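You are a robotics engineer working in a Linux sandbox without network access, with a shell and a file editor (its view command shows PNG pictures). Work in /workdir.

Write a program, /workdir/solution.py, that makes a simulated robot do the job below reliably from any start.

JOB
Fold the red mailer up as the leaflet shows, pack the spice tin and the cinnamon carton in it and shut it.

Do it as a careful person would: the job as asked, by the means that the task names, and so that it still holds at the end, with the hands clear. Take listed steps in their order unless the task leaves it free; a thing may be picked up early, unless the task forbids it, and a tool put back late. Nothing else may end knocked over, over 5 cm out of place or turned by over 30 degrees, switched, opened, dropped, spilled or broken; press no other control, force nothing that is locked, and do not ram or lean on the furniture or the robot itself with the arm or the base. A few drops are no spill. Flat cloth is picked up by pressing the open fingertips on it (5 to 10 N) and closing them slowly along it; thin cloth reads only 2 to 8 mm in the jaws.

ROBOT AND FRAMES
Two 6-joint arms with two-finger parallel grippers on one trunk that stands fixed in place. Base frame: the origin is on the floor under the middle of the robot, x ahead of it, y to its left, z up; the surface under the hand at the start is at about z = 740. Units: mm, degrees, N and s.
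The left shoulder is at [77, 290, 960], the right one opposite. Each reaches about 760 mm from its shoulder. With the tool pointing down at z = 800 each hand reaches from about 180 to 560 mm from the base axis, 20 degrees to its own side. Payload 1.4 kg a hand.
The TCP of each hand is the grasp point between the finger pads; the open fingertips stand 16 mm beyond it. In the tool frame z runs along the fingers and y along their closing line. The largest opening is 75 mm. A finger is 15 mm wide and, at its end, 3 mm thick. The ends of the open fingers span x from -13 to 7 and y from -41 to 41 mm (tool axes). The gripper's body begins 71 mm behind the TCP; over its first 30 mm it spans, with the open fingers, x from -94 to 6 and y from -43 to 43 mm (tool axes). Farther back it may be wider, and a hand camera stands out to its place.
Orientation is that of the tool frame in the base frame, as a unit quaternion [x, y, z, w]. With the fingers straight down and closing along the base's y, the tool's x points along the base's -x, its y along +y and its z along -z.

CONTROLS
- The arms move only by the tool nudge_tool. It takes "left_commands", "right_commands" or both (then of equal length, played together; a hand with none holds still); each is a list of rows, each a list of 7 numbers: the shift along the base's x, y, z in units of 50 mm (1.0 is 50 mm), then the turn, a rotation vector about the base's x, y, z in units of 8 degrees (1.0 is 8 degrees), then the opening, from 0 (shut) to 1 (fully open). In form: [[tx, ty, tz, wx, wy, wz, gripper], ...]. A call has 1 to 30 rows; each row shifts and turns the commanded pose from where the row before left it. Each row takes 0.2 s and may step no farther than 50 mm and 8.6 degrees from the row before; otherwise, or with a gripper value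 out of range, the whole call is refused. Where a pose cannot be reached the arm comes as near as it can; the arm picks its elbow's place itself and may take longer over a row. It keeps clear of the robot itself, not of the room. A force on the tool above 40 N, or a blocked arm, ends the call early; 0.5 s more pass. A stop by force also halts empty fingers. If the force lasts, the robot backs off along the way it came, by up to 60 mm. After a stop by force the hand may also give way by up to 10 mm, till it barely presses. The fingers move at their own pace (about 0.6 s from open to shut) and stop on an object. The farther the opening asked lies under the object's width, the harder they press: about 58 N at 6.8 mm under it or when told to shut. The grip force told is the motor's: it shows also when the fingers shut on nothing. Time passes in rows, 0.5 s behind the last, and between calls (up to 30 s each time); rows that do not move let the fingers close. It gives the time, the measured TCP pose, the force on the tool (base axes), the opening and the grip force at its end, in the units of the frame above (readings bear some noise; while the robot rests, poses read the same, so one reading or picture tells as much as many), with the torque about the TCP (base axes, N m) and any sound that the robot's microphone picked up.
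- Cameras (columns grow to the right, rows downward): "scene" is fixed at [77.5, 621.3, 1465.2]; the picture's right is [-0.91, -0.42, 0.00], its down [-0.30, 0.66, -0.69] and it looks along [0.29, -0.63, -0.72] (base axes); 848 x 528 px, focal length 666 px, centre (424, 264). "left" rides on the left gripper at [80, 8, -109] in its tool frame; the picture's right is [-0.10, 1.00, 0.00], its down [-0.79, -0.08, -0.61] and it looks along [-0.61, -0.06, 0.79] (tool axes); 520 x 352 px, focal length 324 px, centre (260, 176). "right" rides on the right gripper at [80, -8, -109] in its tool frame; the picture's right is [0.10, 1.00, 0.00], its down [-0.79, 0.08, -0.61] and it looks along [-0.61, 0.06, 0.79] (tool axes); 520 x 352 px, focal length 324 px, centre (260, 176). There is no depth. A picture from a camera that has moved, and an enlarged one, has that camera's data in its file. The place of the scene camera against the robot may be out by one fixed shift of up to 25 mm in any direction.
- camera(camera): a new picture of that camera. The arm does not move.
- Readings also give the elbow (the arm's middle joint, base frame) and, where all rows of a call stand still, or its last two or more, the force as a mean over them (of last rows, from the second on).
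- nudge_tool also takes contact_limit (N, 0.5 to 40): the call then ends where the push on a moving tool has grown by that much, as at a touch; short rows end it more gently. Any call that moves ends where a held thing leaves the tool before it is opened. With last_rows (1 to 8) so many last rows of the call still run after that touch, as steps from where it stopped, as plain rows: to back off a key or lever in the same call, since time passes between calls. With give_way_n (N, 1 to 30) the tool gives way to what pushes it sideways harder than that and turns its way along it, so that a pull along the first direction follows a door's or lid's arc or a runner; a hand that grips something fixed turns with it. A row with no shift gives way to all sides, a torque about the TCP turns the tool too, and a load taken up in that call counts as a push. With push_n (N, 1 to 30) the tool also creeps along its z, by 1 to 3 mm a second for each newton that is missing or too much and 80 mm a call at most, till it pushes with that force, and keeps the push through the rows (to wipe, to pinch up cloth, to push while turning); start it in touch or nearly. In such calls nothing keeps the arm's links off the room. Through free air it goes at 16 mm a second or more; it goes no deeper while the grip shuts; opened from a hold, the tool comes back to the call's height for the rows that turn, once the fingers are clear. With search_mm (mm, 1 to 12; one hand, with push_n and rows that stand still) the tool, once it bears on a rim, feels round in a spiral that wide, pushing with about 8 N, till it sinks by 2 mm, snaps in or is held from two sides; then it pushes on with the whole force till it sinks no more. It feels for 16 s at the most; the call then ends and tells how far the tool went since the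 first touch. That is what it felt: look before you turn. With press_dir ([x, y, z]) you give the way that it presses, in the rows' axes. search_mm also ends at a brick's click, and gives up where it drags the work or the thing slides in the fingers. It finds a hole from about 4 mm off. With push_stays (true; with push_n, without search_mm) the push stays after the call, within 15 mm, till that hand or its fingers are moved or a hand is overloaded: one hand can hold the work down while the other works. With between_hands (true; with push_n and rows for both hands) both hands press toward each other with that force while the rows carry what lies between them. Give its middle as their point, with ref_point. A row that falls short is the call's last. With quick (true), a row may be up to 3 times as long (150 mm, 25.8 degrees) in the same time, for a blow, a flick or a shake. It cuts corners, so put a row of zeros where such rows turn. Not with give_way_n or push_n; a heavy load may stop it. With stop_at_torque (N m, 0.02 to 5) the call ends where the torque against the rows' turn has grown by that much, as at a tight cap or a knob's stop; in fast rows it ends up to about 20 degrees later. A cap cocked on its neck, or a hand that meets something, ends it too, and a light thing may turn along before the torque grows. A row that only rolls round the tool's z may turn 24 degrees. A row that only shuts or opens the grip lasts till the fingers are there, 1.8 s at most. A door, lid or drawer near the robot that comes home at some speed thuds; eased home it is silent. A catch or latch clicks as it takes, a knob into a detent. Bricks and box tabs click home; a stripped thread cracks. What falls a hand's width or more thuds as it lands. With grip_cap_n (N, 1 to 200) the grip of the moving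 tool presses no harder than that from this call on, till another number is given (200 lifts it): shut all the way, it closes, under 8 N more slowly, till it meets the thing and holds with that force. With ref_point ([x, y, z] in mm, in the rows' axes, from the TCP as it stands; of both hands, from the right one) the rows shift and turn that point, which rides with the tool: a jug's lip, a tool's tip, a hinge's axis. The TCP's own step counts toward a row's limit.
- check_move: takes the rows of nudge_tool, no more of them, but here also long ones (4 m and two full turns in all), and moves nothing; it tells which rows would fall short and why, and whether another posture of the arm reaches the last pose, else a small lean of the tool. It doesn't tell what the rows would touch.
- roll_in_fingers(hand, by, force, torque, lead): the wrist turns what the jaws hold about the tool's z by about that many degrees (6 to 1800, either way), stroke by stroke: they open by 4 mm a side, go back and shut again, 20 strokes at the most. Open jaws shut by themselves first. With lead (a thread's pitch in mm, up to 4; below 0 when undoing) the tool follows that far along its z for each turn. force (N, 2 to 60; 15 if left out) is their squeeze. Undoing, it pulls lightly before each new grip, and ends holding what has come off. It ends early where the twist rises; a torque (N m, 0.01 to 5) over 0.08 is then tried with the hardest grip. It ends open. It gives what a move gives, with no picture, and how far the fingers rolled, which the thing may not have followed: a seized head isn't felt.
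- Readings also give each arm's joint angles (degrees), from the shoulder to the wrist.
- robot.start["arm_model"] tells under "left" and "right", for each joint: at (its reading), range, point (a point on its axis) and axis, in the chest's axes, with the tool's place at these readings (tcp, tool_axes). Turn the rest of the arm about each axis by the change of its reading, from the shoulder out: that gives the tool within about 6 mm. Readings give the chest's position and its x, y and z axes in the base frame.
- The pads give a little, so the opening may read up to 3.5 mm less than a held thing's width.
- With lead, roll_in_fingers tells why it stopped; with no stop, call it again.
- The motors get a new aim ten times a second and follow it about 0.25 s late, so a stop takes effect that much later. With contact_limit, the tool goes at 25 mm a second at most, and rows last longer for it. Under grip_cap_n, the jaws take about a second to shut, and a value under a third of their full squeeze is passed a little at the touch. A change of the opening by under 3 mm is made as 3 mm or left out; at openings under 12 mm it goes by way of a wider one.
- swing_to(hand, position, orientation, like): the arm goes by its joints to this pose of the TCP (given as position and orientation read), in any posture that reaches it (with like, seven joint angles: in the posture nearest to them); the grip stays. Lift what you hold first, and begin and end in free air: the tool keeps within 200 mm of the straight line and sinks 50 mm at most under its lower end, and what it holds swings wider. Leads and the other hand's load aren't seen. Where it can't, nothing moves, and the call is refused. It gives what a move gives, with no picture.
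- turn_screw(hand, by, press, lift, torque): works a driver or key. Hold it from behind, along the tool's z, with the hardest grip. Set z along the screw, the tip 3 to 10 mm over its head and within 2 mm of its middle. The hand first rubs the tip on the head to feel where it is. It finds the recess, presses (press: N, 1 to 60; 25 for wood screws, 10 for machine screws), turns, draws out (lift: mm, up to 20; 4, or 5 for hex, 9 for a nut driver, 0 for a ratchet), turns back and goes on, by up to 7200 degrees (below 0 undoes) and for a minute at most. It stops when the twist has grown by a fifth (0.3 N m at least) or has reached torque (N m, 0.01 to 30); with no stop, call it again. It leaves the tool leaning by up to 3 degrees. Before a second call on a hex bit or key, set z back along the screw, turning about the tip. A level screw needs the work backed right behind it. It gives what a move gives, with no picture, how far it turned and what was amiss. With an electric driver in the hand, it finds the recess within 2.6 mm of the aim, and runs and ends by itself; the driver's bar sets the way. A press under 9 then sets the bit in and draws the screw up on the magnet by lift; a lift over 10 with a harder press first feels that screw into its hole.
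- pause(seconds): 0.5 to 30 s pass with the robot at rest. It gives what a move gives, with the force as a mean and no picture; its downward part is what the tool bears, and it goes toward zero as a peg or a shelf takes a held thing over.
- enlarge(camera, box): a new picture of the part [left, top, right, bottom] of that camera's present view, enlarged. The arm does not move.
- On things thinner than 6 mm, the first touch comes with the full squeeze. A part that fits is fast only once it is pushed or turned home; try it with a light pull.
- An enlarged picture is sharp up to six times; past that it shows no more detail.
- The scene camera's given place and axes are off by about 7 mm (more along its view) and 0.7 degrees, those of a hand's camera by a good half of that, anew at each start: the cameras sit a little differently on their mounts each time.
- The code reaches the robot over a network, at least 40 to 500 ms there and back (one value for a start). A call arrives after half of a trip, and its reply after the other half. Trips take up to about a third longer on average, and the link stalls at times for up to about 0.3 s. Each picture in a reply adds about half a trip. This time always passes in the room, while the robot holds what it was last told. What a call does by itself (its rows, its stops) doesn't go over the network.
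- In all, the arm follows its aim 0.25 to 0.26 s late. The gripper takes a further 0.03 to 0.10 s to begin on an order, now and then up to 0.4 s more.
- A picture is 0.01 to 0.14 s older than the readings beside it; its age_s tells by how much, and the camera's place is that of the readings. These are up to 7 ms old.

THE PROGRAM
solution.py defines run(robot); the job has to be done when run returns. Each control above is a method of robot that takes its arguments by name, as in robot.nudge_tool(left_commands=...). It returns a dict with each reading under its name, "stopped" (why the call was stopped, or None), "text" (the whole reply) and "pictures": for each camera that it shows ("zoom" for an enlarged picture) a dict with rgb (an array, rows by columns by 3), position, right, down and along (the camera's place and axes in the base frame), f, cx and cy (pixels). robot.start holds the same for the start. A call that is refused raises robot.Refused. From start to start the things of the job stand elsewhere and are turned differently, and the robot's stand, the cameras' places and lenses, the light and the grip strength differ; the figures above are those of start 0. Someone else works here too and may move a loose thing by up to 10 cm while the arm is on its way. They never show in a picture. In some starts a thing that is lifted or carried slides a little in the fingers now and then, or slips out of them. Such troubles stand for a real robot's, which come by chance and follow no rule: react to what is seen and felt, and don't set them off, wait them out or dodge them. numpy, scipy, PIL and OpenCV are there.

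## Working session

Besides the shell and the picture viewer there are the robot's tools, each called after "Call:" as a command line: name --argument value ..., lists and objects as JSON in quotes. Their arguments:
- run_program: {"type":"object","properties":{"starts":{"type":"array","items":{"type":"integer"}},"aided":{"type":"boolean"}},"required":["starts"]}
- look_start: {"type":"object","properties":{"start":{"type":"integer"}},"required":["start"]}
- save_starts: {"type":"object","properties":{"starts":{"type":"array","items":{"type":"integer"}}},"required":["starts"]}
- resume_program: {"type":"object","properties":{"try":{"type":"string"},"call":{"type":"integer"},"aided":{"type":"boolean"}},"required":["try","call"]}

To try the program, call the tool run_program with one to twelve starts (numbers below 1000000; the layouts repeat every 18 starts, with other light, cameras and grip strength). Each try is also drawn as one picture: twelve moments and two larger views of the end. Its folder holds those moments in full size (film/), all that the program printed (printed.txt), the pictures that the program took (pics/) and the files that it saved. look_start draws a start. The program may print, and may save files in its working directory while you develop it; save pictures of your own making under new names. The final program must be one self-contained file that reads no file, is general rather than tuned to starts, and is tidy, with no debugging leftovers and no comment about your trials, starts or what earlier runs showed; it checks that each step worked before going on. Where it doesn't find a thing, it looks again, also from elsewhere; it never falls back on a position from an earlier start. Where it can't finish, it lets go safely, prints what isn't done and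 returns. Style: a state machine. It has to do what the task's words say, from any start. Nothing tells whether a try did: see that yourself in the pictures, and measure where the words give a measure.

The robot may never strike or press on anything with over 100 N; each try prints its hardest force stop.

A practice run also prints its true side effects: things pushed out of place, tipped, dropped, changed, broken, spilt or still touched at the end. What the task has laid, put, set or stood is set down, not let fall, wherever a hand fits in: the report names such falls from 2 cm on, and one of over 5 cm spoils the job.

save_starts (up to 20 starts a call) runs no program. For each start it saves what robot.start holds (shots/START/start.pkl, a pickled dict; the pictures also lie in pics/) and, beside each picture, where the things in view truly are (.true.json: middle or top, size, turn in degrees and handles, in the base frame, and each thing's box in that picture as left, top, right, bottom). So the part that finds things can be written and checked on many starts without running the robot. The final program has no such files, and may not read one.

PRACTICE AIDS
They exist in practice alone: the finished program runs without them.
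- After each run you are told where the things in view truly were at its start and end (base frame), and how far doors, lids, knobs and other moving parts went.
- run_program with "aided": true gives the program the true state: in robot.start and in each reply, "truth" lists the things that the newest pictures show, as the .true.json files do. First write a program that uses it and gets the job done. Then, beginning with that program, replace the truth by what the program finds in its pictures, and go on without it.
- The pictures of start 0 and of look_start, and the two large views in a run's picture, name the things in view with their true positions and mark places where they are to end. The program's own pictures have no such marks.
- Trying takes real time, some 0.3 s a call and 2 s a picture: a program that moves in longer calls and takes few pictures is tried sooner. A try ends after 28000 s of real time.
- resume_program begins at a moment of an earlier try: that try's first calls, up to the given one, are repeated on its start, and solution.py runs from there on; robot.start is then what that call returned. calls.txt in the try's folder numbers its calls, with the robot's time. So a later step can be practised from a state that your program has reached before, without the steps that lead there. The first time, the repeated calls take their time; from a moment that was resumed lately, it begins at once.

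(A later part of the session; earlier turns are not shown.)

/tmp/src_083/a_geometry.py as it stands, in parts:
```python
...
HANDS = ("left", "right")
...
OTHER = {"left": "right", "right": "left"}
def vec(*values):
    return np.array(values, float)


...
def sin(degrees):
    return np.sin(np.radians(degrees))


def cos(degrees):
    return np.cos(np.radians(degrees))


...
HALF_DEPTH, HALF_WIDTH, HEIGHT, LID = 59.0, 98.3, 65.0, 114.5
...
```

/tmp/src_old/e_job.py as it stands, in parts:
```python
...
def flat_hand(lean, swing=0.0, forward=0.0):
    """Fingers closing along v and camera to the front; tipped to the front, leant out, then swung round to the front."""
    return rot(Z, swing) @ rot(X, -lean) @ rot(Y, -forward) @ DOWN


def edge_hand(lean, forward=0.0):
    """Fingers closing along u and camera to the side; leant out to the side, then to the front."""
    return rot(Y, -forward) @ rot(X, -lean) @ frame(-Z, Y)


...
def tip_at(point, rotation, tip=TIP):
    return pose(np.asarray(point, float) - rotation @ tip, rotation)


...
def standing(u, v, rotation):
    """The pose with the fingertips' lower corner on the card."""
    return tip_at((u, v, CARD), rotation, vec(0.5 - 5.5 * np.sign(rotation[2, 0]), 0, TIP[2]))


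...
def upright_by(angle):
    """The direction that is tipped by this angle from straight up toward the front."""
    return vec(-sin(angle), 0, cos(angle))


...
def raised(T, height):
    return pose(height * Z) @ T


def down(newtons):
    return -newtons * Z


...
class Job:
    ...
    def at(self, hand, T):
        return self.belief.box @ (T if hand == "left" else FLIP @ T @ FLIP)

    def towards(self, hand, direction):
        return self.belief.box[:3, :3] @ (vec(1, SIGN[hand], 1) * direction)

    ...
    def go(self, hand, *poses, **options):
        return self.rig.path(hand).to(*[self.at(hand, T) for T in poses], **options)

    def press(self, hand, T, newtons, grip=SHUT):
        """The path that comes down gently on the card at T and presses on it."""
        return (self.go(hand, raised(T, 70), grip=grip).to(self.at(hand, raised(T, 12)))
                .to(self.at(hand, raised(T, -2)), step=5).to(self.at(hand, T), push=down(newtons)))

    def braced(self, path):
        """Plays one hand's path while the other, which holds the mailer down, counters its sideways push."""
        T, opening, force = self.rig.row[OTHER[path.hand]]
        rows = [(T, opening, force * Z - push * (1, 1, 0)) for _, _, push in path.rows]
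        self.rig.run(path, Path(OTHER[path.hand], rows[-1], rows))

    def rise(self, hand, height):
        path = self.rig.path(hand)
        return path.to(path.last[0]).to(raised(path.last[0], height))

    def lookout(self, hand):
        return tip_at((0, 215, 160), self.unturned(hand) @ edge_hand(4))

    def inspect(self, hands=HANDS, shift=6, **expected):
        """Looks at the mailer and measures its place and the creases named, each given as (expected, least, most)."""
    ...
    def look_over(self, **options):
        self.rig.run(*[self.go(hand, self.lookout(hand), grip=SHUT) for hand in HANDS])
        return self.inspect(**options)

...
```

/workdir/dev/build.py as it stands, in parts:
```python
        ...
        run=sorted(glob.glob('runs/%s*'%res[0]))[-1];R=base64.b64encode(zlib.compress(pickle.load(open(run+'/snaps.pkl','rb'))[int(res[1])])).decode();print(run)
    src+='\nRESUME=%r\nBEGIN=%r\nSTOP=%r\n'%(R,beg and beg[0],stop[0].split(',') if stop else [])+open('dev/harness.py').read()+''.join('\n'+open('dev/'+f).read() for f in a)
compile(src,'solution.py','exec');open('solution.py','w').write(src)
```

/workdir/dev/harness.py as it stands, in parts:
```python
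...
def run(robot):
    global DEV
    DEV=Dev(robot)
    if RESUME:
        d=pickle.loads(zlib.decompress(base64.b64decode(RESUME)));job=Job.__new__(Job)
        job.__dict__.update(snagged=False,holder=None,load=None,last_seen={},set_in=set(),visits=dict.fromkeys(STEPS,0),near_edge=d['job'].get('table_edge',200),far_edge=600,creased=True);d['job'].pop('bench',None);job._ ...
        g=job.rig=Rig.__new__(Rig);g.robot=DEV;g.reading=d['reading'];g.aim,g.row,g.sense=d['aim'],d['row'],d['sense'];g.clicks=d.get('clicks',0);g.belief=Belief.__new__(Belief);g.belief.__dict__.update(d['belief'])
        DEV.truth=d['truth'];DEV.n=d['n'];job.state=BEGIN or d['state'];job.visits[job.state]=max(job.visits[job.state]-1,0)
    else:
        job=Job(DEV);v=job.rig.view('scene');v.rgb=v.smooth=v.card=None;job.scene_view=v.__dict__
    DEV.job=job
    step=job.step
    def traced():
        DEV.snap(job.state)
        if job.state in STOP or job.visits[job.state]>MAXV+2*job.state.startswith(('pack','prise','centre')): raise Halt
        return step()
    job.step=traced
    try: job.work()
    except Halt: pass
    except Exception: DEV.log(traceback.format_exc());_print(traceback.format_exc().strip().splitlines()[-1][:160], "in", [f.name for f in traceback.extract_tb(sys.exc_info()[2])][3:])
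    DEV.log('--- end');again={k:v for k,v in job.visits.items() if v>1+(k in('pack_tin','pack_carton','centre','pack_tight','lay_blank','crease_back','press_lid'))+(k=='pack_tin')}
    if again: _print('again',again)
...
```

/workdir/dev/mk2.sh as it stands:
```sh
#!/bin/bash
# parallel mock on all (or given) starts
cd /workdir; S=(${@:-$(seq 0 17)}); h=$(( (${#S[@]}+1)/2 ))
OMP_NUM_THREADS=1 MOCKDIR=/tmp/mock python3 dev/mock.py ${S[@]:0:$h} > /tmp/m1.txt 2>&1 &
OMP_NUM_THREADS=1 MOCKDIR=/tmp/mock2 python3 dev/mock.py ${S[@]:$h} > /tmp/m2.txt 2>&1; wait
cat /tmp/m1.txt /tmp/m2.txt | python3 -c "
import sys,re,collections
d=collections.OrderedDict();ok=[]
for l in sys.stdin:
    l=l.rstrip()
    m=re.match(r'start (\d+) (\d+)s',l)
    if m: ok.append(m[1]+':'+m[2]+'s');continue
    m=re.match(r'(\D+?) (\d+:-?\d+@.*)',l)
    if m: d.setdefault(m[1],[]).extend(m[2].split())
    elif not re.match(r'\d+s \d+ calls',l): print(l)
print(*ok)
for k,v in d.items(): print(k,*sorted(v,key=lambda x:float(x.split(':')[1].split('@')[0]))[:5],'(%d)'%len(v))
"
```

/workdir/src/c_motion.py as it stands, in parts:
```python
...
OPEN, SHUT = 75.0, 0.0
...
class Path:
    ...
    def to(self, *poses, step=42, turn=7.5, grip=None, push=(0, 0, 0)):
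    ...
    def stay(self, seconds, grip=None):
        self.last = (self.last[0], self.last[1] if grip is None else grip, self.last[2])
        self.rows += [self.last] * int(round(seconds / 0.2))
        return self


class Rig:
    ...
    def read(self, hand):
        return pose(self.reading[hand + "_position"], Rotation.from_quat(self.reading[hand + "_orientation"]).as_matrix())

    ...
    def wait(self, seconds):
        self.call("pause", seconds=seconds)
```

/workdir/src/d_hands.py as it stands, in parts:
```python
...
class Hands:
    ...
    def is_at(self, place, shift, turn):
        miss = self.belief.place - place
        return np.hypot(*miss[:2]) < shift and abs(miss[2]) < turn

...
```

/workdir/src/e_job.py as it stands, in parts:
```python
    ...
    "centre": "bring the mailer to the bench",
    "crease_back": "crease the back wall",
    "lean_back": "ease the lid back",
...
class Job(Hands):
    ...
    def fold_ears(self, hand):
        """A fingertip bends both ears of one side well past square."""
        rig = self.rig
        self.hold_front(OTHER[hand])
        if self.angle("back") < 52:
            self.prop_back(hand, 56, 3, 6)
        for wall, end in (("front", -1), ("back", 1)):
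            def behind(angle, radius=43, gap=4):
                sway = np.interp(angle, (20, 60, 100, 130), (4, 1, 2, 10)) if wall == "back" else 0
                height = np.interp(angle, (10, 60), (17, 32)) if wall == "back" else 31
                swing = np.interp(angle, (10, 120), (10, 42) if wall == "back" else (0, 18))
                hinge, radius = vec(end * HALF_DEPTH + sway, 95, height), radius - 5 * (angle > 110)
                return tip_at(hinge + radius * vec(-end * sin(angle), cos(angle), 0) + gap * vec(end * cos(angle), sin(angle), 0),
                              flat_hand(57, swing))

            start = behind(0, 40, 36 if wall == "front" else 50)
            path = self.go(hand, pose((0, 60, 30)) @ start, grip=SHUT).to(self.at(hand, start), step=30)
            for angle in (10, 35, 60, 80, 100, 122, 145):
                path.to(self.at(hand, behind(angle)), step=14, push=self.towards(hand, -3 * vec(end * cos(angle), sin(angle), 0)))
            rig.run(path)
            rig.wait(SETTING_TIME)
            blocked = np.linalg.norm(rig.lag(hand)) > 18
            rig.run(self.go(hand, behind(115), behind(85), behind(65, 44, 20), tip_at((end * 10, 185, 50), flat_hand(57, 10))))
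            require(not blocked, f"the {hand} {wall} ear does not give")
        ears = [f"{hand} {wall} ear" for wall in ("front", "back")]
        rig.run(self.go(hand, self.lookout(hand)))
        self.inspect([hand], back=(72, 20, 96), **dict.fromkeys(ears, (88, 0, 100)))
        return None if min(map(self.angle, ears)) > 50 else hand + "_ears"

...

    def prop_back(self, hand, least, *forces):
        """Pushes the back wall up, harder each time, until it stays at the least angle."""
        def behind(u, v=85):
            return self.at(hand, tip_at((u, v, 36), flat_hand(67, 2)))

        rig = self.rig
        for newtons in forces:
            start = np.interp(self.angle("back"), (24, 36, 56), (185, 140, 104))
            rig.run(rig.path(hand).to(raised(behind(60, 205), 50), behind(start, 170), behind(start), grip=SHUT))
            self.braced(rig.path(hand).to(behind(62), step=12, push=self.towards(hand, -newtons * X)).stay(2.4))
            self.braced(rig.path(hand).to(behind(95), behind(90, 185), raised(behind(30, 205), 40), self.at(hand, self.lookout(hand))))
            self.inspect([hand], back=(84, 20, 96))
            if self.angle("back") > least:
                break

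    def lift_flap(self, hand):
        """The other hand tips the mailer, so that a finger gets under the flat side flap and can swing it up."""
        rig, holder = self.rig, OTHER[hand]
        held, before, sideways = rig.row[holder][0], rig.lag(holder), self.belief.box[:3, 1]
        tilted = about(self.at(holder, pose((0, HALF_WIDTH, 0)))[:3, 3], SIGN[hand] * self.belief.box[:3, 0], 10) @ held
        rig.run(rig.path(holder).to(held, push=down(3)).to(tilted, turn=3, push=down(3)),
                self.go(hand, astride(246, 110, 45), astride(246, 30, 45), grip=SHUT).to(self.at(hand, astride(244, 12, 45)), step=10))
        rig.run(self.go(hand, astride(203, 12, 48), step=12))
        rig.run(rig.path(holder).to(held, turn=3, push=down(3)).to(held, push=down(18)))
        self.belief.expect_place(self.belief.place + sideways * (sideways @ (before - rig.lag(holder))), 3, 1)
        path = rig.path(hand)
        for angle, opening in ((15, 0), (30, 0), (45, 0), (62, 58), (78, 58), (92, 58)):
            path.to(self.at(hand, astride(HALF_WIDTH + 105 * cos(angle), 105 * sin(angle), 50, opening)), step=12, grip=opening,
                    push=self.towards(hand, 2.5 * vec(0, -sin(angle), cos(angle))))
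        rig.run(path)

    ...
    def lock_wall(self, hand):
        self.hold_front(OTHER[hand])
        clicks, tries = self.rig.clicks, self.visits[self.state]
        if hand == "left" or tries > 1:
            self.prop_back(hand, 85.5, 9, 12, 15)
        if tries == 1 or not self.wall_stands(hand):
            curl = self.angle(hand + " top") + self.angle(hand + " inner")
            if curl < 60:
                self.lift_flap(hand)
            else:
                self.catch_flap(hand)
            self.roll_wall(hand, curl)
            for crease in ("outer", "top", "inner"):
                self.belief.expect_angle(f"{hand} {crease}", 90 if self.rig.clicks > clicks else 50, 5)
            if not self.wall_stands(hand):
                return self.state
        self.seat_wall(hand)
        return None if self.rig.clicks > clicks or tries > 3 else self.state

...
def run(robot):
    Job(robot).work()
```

```bash
cd /workdir; for r in runs/074_start{3,16} runs/075_start{20,28,30,35} runs/076_start{36,42,43,48} runs/083_start{57,58,62,64}; do echo $r $(awk '/^--- raise_back/{f=1} /^--- crease_back/{exit} f' $r/trace.txt | grep -o " BW=[0-9]*" | tr -d '\n'); grep -m2 " crease_back [lr]" $r/trace.txt | sed 's/  */ /g; s/\[ /[/g; s/crease_back//; s/ 74[0-9] / /; s/ t0//' | cut -c1-150; done; ls /tmp/src_*; diff <(sed -n '/def crease_back/,/def lean_back/p' src/e_job.py) <(sed -n '/def crease_back/,/def lean_back/p' /tmp/src_075/e_job.py)
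```

```text
runs/074_start3 BW=17 BW=84 BW=37 BW=132 BW=67 BW=65 BW=69
runs/074_start16 BW=16 BW=79 BW=36 BW=136 BW=70 BW=68 BW=72
runs/075_start20 BW=16 BW=81 BW=36 BW=33
 84 169.7  l:[165 175 31] lag[0 0 -3] F[-3 -1 2] w0 r:[-11 -186 4] lag[3 2 1] F[0 0 21] w74 [403 0 1] 
 85 176.1  l:[23 75 24] lag[-8 -3 5] F[6 -1 16] w0 r:[-11 -187 4] lag[3 2 1] F[-4 -2 20] w74 [403 -1 1] BW=141 LBE=-7 LLW=26 RBE=-7
runs/075_start28 BW=17 BW=85 BW=38 BW=34
 85 181.7  l:[-11 187 1] lag[3 -2 4] F[2 0 18] w75 r:[163 -174 29] lag[2 -1 -1] F[0 0 1] w0 [391 -5 0] 
 86 188.3  l:[-11 187 2] lag[3 -3 4] F[0 1 18] w75 r:[26 -72 20] lag[-11 0 10] F[5 2 15] w0 [379 -7 -3] BW=139 LBE=-5 LLW=-2 RBE=-5 RLW=25
runs/075_start30 BW=16 BW=80 BW=35 BW=31
 63 119.9  l:[170 176 27] lag[-4 -1 -3] F[-9 -1 2] w0 r:[-10 -185 1] lag[2 1 4] F[-1 -2 20] w74 [408 3 0] 
 64 126.3  l:[20 87 -3] lag[-5 -15 32] F[7 1 12] w0 r:[-11 -184 2] lag[3 -1 3] F[-1 1 17] w74 [382 2 8] BW=87 LBE=7 LLW=12
runs/075_start35 BW=14 BW=83 BW=36 BW=31
 74 140.3  l:[-8 189 5] lag[0 -4 0] F[-3 2 24] w74 r:[168 -177 25] lag[-1 2 -4] F[-9 2 2] w0 [389 7 2] 
 75 146.7  l:[-8 189 5] lag[0 -4 0] F[-8 2 22] w74 r:[29 -75 18] lag[-14 3 12] F[6 1 13] w0 [387 7 1] BW=139 LBE=-5 lid=1 RBE=-5
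runs/076_start36 BW=15 BW=81 BW=35 BW=32
 91 165.4  l:[166 175 26] lag[0 0 1] F[4 1 -1] w0 r:[-12 -188 3] lag[4 3 3] F[-2 0 22] w75 <stops so far:2, the hardest at 40 N> [399 7 3] 
 92 171.9  l:[22 75 15] lag[-7 -3 14] F[4 0 17] w0 r:[-11 -187 3] lag[3 2 2] F[-4 -2 20] w75 <stops so far:2, the hardest at 40 N> [384 9 7] BW=138 LB
runs/076_start42 BW=2 BW=17 BW=85 BW=38 BW=35
 66 144.6  l:[-12 186 1] lag[4 -1 4] F[1 2 23] w74 r:[166 -173 30] lag[-1 -2 -2] F[-8 1 1] w0 [403 0 -3] 
 67 151.5  l:[-11 186 2] lag[3 -1 3] F[-2 2 20] w74 r:[22 -73 16] lag[-7 1 13] F[6 0 15] w0 [395 -1 -6] BW=139 LBE=-5 LLW=-7 RBE=-5
runs/076_start43 BW=17 BW=82 BW=36 BW=33
 84 144.5  l:[-11 186 1] lag[3 -1 4] F[0 0 20] w75 r:[167 -175 29] lag[-1 0 -1] F[-8 0 2] w0 [403 -5 -2] 
 85 151.2  l:[-11 185 2] lag[3 0 4] F[-1 2 20] w75 r:[24 -86 -1] lag[-9 14 30] F[5 -1 12] w0 [376 -9 -10] BW=88 RBE=4 RLW=20
runs/076_start48 BW=16 BW=84 BW=37 BW=33
 78 156.7  l:[169 174 28] lag[-4 1 -1] F[5 1 0] w0 r:[-11 -185 2] lag[3 0 4] F[-2 -1 21] w74 [409 4 0] 
 79 163.2  l:[22 81 -2] lag[-7 -9 31] F[9 0 10] w0 r:[-12 -183 2] lag[4 -2 3] F[-3 -1 18] w74 [384 5 7] BW=90 LBE=4 LLW=18 RLW=-2
runs/083_start57 BW=2 BW=14 BW=80 BW=35 BW=32
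 68 123.6  l:[165 173 27] lag[0 2 0] F[-9 -2 1] w0 r:[-11 -187 0] lag[3 2 5] F[0 1 20] w75 [402 8 0] 
 69 130.2  l:[24 85 -2] lag[-9 -13 31] F[5 1 11] w0 r:[-11 -186 0] lag[3 1 5] F[-5 0 18] w75 [374 9 8] BW=88 LBE=4
runs/083_start58 BW=15 BW=80 BW=35 BW=32
 65 118.4  l:[167 178 25] lag[0 -3 0] F[-10 -2 2] w0 r:[-11 -186 2] lag[3 1 4] F[1 0 18] w74 [414 2 2] 
 66 124.9  l:[23 88 -1] lag[-8 -16 31] F[7 1 12] w0 r:[-11 -184 2] lag[3 -1 3] F[0 -1 18] w75 [385 5 11] BW=88 LBE=4 LLW=21
runs/083_start62 BW=2 BW=17 BW=84 BW=37 BW=34
 80 142.9  l:[165 175 27] lag[0 0 2] F[-9 -2 3] w0 r:[-11 -186 1] lag[3 1 4] F[1 -1 20] w75 [402 -2 2] 
 81 149.3  l:[21 87 -2] lag[-6 -15 32] F[6 3 14] w0 r:[-10 -186 2] lag[2 1 4] F[-2 -1 19] w75 [373 1 11] BW=87 LBE=4 LLW=20
runs/083_start64 BW=17 BW=84 BW=37 BW=33
 92 170.6  l:[-11 187 0] lag[3 -2 5] F[2 0 20] w75 r:[165 -175 26] lag[1 0 0] F[-9 2 2] w0 [390 -6 1] 
 93 177.1  l:[-9 187 1] lag[1 -2 4] F[0 0 18] w75 r:[10 -83 0] lag[5 11 30] F[4 -2 13] w0 [338 -13 -15] BW=69 RLW=23
/tmp/src_074:
a_geometry.py
b_vision.py
b_wares.py
c_motion.py
d_hands.py
e_job.py

/tmp/src_076:
a_geometry.py
b_vision.py
b_wares.py
c_motion.py
d_hands.py
e_job.py

/tmp/src_083:
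a_geometry.py
b_vision.py
b_wares.py
c_motion.py
d_hands.py
e_job.py

/tmp/src_old:
a_geometry.py
b_vision.py
b_wares.py
c_motion.py
e_job.py
1,28d0
<     def crease_back(self):
<         """A fingertip bends the back wall far over the floor: the side walls only roll over its ears once it has lost its spring."""
<         if not self.is_at(self.bench, 25, 8):
<             return "centre"
<         rig, hand, holder = self.rig, self.worker, OTHER[self.worker]
<         first = self.angle("back") - 18
< 
<         def behind(angle, v=58, radius=None, lean=54):
<             radius = radius or np.interp(angle, (30, 70, 100, 135), (110, 125, 125, 90))
<             return tip_at((HALF_DEPTH + radius * cos(angle), v, radius * sin(angle)), flat_hand(lean, np.interp(angle, (first, 135), (15, 0))))
< 
<         rig.run(self.go(hand, tip_at((50, 190, 140), flat_hand(30, 15)), behind(first, 175), grip=SHUT),
<                 self.press(holder, standing(-8, 188, edge_hand(38)), 22, grip=OPEN))
<         path = rig.path(hand)
<         for angle in np.linspace(first, 135, 7):
<             newtons = np.interp(angle, (20, 60, 135), (1, 3.5, 6))
<             path.to(self.at(hand, behind(angle)), step=24, push=self.towards(hand, newtons * vec(-sin(angle), 0, cos(angle)) - 1.5 * Y))
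<         path.to(self.at(hand, behind(133, 72, 50, 56)), step=10, push=down(5)).stay(0.4)
<         self.braced(path.to(self.at(hand, behind(146, 72, 53, 56)), push=self.towards(hand, 21 * vec(-0.15, 0, -1))))
<         rig.wait(6)
<         way_out = [behind(angle, 78, 50, 62) for angle in (115, 92, 66)] + [behind(62, 185, 56, 62)]
<         self.braced(self.go(hand, behind(140, 72, 53, 56), push=down(6)).to(*[self.at(hand, T) for T in way_out], step=20))
<         rig.run(self.rise(holder, 60), self.go(hand, tip_at((60, 210, 130), flat_hand(40, 15))))
<         self.look_over(shift=12, back=(85, 0, 100), lid=(5, -8, 32), **{hand + " wing": (25, 0, 60)},
<                        **{side + " back ear": (-8, -40, 8) for side in HANDS})
<         return None if self.angle("back") > np.interp(self.visits["crease_back"], (1, 2, 5), (100, 85, 75)) else "crease_back"
< 
<     def lean_back(self):sed: can't read /tmp/src_075/e_job.py: No such file or directory
```

```bash
cd /workdir; python3 - <<'P'
import sys,re;sys.path.insert(0,'/tmp');from sub import sub
E='src/e_job.py'
s=open(E).read()
a=s.index('    def prop_back');b=s.index('    def lift_flap')
s=s[:a]+'''    def prop_back(self, hand, newtons):
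        """Pushes the back wall upright."""
        def behind(u, v=85):
            return self.at(hand, tip_at((u, v, 35), flat_hand(67, 2)))

        rig, start = self.rig, np.interp(self.angle("back"), (24, 36, 56), (185, 140, 104))
        rig.run(rig.path(hand).to(raised(behind(60, 205), 50), behind(start, 170), behind(start), grip=SHUT))
        rig.run(rig.path(hand).to(behind(62), step=12, push=self.towards(hand, -newtons * X)).stay(2)
                .to(behind(95), behind(90, 185), raised(behind(30, 205), 40), self.at(hand, self.lookout(hand))))
        self.inspect([hand], back=(84, 20, 96))

'''+s[b:]
a=s.index('    def crease_back');b=s.index('    def lean_back')
s=s[:a]+'''    def behind_lid(self, angle, v=58, radius=None, lean=54):
        """The pose with a fingertip behind the lid, or the back wall, that stands at this angle."""
        radius = radius or np.interp(angle, (30, 70, 100, 135), (110, 125, 125, 90))
        rotation = flat_hand(lean, np.interp(angle, (self.angle("back") - 18, 135), (15, 0)))
        return self.at(self.worker, tip_at((HALF_DEPTH + radius * cos(angle), v, radius * sin(angle)), rotation))

    def swing_lid(self, pin, last):
        """While the other hand pins the blank at this pose, a fingertip swings the lid and the back wall to this angle."""
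        rig, hand, first = self.rig, self.worker, self.angle("back") - 18
        rig.run(self.go(hand, tip_at((50, 190, 140), flat_hand(30, 15)), grip=SHUT).to(self.behind_lid(first, 175)),
                self.press(OTHER[hand], pin, 22, grip=OPEN))
        path = rig.path(hand)
        for angle in np.linspace(first, last, 7):
            newtons = np.interp(angle, (20, 60, 135), (1, 3.5, 6))
            path.to(self.behind_lid(angle), step=24, push=self.towards(hand, newtons * upright_by(angle) - 1.5 * Y))
        self.braced(path)

    def leave_lid(self, way_out, back):
        hand = self.worker
        self.braced(self.rig.path(hand).to(*way_out, step=20))
        self.rig.run(self.rise(OTHER[hand], 60), self.go(hand, tip_at((60, 210, 130), flat_hand(40, 15))))
        self.look_over(shift=12, back=(back, 0, 100), lid=(5, -8, 32), **{hand + " wing": (25, 0, 60)},
                       **{side + " back ear": (-8, -40, 8) for side in HANDS})

    def bend_back(self):
        if self.angle("back") < 52:
            self.swing_lid(standing(-30, 60, edge_hand(32, 14)), 112)
            self.rig.wait(3)
            self.leave_lid([self.behind_lid(angle, v) for angle, v in ((90, 58), (68, 58), (46, 58), (46, 185))], 60)
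        return None if self.angle("back") > 45 else "centre"

    def crease_back(self):
        """Presses the back wall far over the floor: the side walls only roll over its ears once it stays upright by itself."""
        if not self.is_at(self.bench, 25, 8):
            return "centre"
        rig, hand, behind = self.rig, self.worker, self.behind_lid
        self.swing_lid(standing(-8, 188, edge_hand(38)), 135)
        self.braced(rig.path(hand).to(behind(133, 72, 52, 56), step=10, push=down(5)).stay(0.4)
                    .to(behind(150, 72, 56, 56), push=self.towards(hand, 24 * vec(-0.15, 0, -1))))
        rig.wait(8)
        self.braced(rig.path(hand).to(behind(140, 72, 53, 56), push=down(6)))
        self.leave_lid([behind(angle, 78, 50, 62) for angle in (115, 92, 66)] + [behind(62, 185, 56, 62)], 85)
        return None if self.angle("back") > np.interp(self.visits["crease_back"], (3, 6), (86, 78)) else "crease_back"

'''+s[b:]
open(E,'w').write(s)
sub(E,'self.prop_back(hand, 56, 3, 6)','self.prop_back(hand, 3)')
sub(E,'self.prop_back(hand, 85.5, 9, 12, 15)','self.prop_back(hand, 6)')
sub(E,'''    "crease_back":''','''    "bend_back": "bend the back wall upright",
    "crease_back":''')
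sub('dev/harness.py',"'crease_back','press_lid'","'press_lid'")
P
python3 dev/build.py; time dev/mk2.sh 1 2 4 17
```

```text
start 1 @372 The mailer is folded, packed and shut.
again {'crease_back': 4, 'pack_carton': 3}
start 2 @362 The mailer is folded, packed and shut.
again {'crease_back': 4}
start 4 @357 The mailer is folded, packed and shut.
again {'crease_back': 4, 'pack_carton': 3}
start 17 @354 The mailer is folded, packed and shut.
again {'crease_back': 4}

raise_front/scoop_front left plate 17:-1@146 1:0@156 2:1@154 (3)
pack_tin/pack/fetch/find/close_look right lid 1:4@252 2:4@245 4:7@235 17:7@237 (4)
pack_tin/pack/slide right lid 1:3@250 2:6@248 17:6@240 4:9@238 (4)
pack_carton/pack/put_in right lid 1:8@265 (1)
pack_carton/pack/put_in/set_down right lid 1:0@267 2:0@265 4:0@255 17:0@257 (4)
pack_carton/pack/fetch/find/close_look right lid 1:5@269 2:7@267 17:7@259 4:9@257 (4)
pack_carton/pack/slide right lid 1:1@275 4:9@260 (2)
pack_tight/pack/fetch/find/close_look right lid 1:7@280 2:8@275 17:9@267 4:10@265 (4)
fold_tuck right reach 1:8@299 (1)
bend_back/swing_lid left leaflet 2:-1@77 (1)
pack_tight/pack/fetch/find/close_look left lid 17:4@262 2:8@270 4:8@270 (3)
raise_back left spice tin 4:5@52 (1)
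pack_carton/pack/fetch/find/close_look left lid 4:7@262 (1)
real	1m19.577s
user	2m28.742s
sys	0m2.842s
```

```bash
cd /workdir; ls; wc -l src/*.py solution.py; ls runs | tail -20
```

```text
dev
pics
runs
shots
solution.py
src
start0
   177 src/a_geometry.py
   297 src/b_vision.py
    66 src/b_wares.py
   185 src/c_motion.py
   451 src/d_hands.py
   721 src/e_job.py
  2008 solution.py
  3905 total
076_start51
077_start41
078_start41
079_start48
080_start48
081_start41
082_start29
083_start55
083_start56
083_start57
083_start58
083_start62
083_start63
083_start64
083_start67
083_start70
083_start71
084_start55
085_start55
086_start55
```

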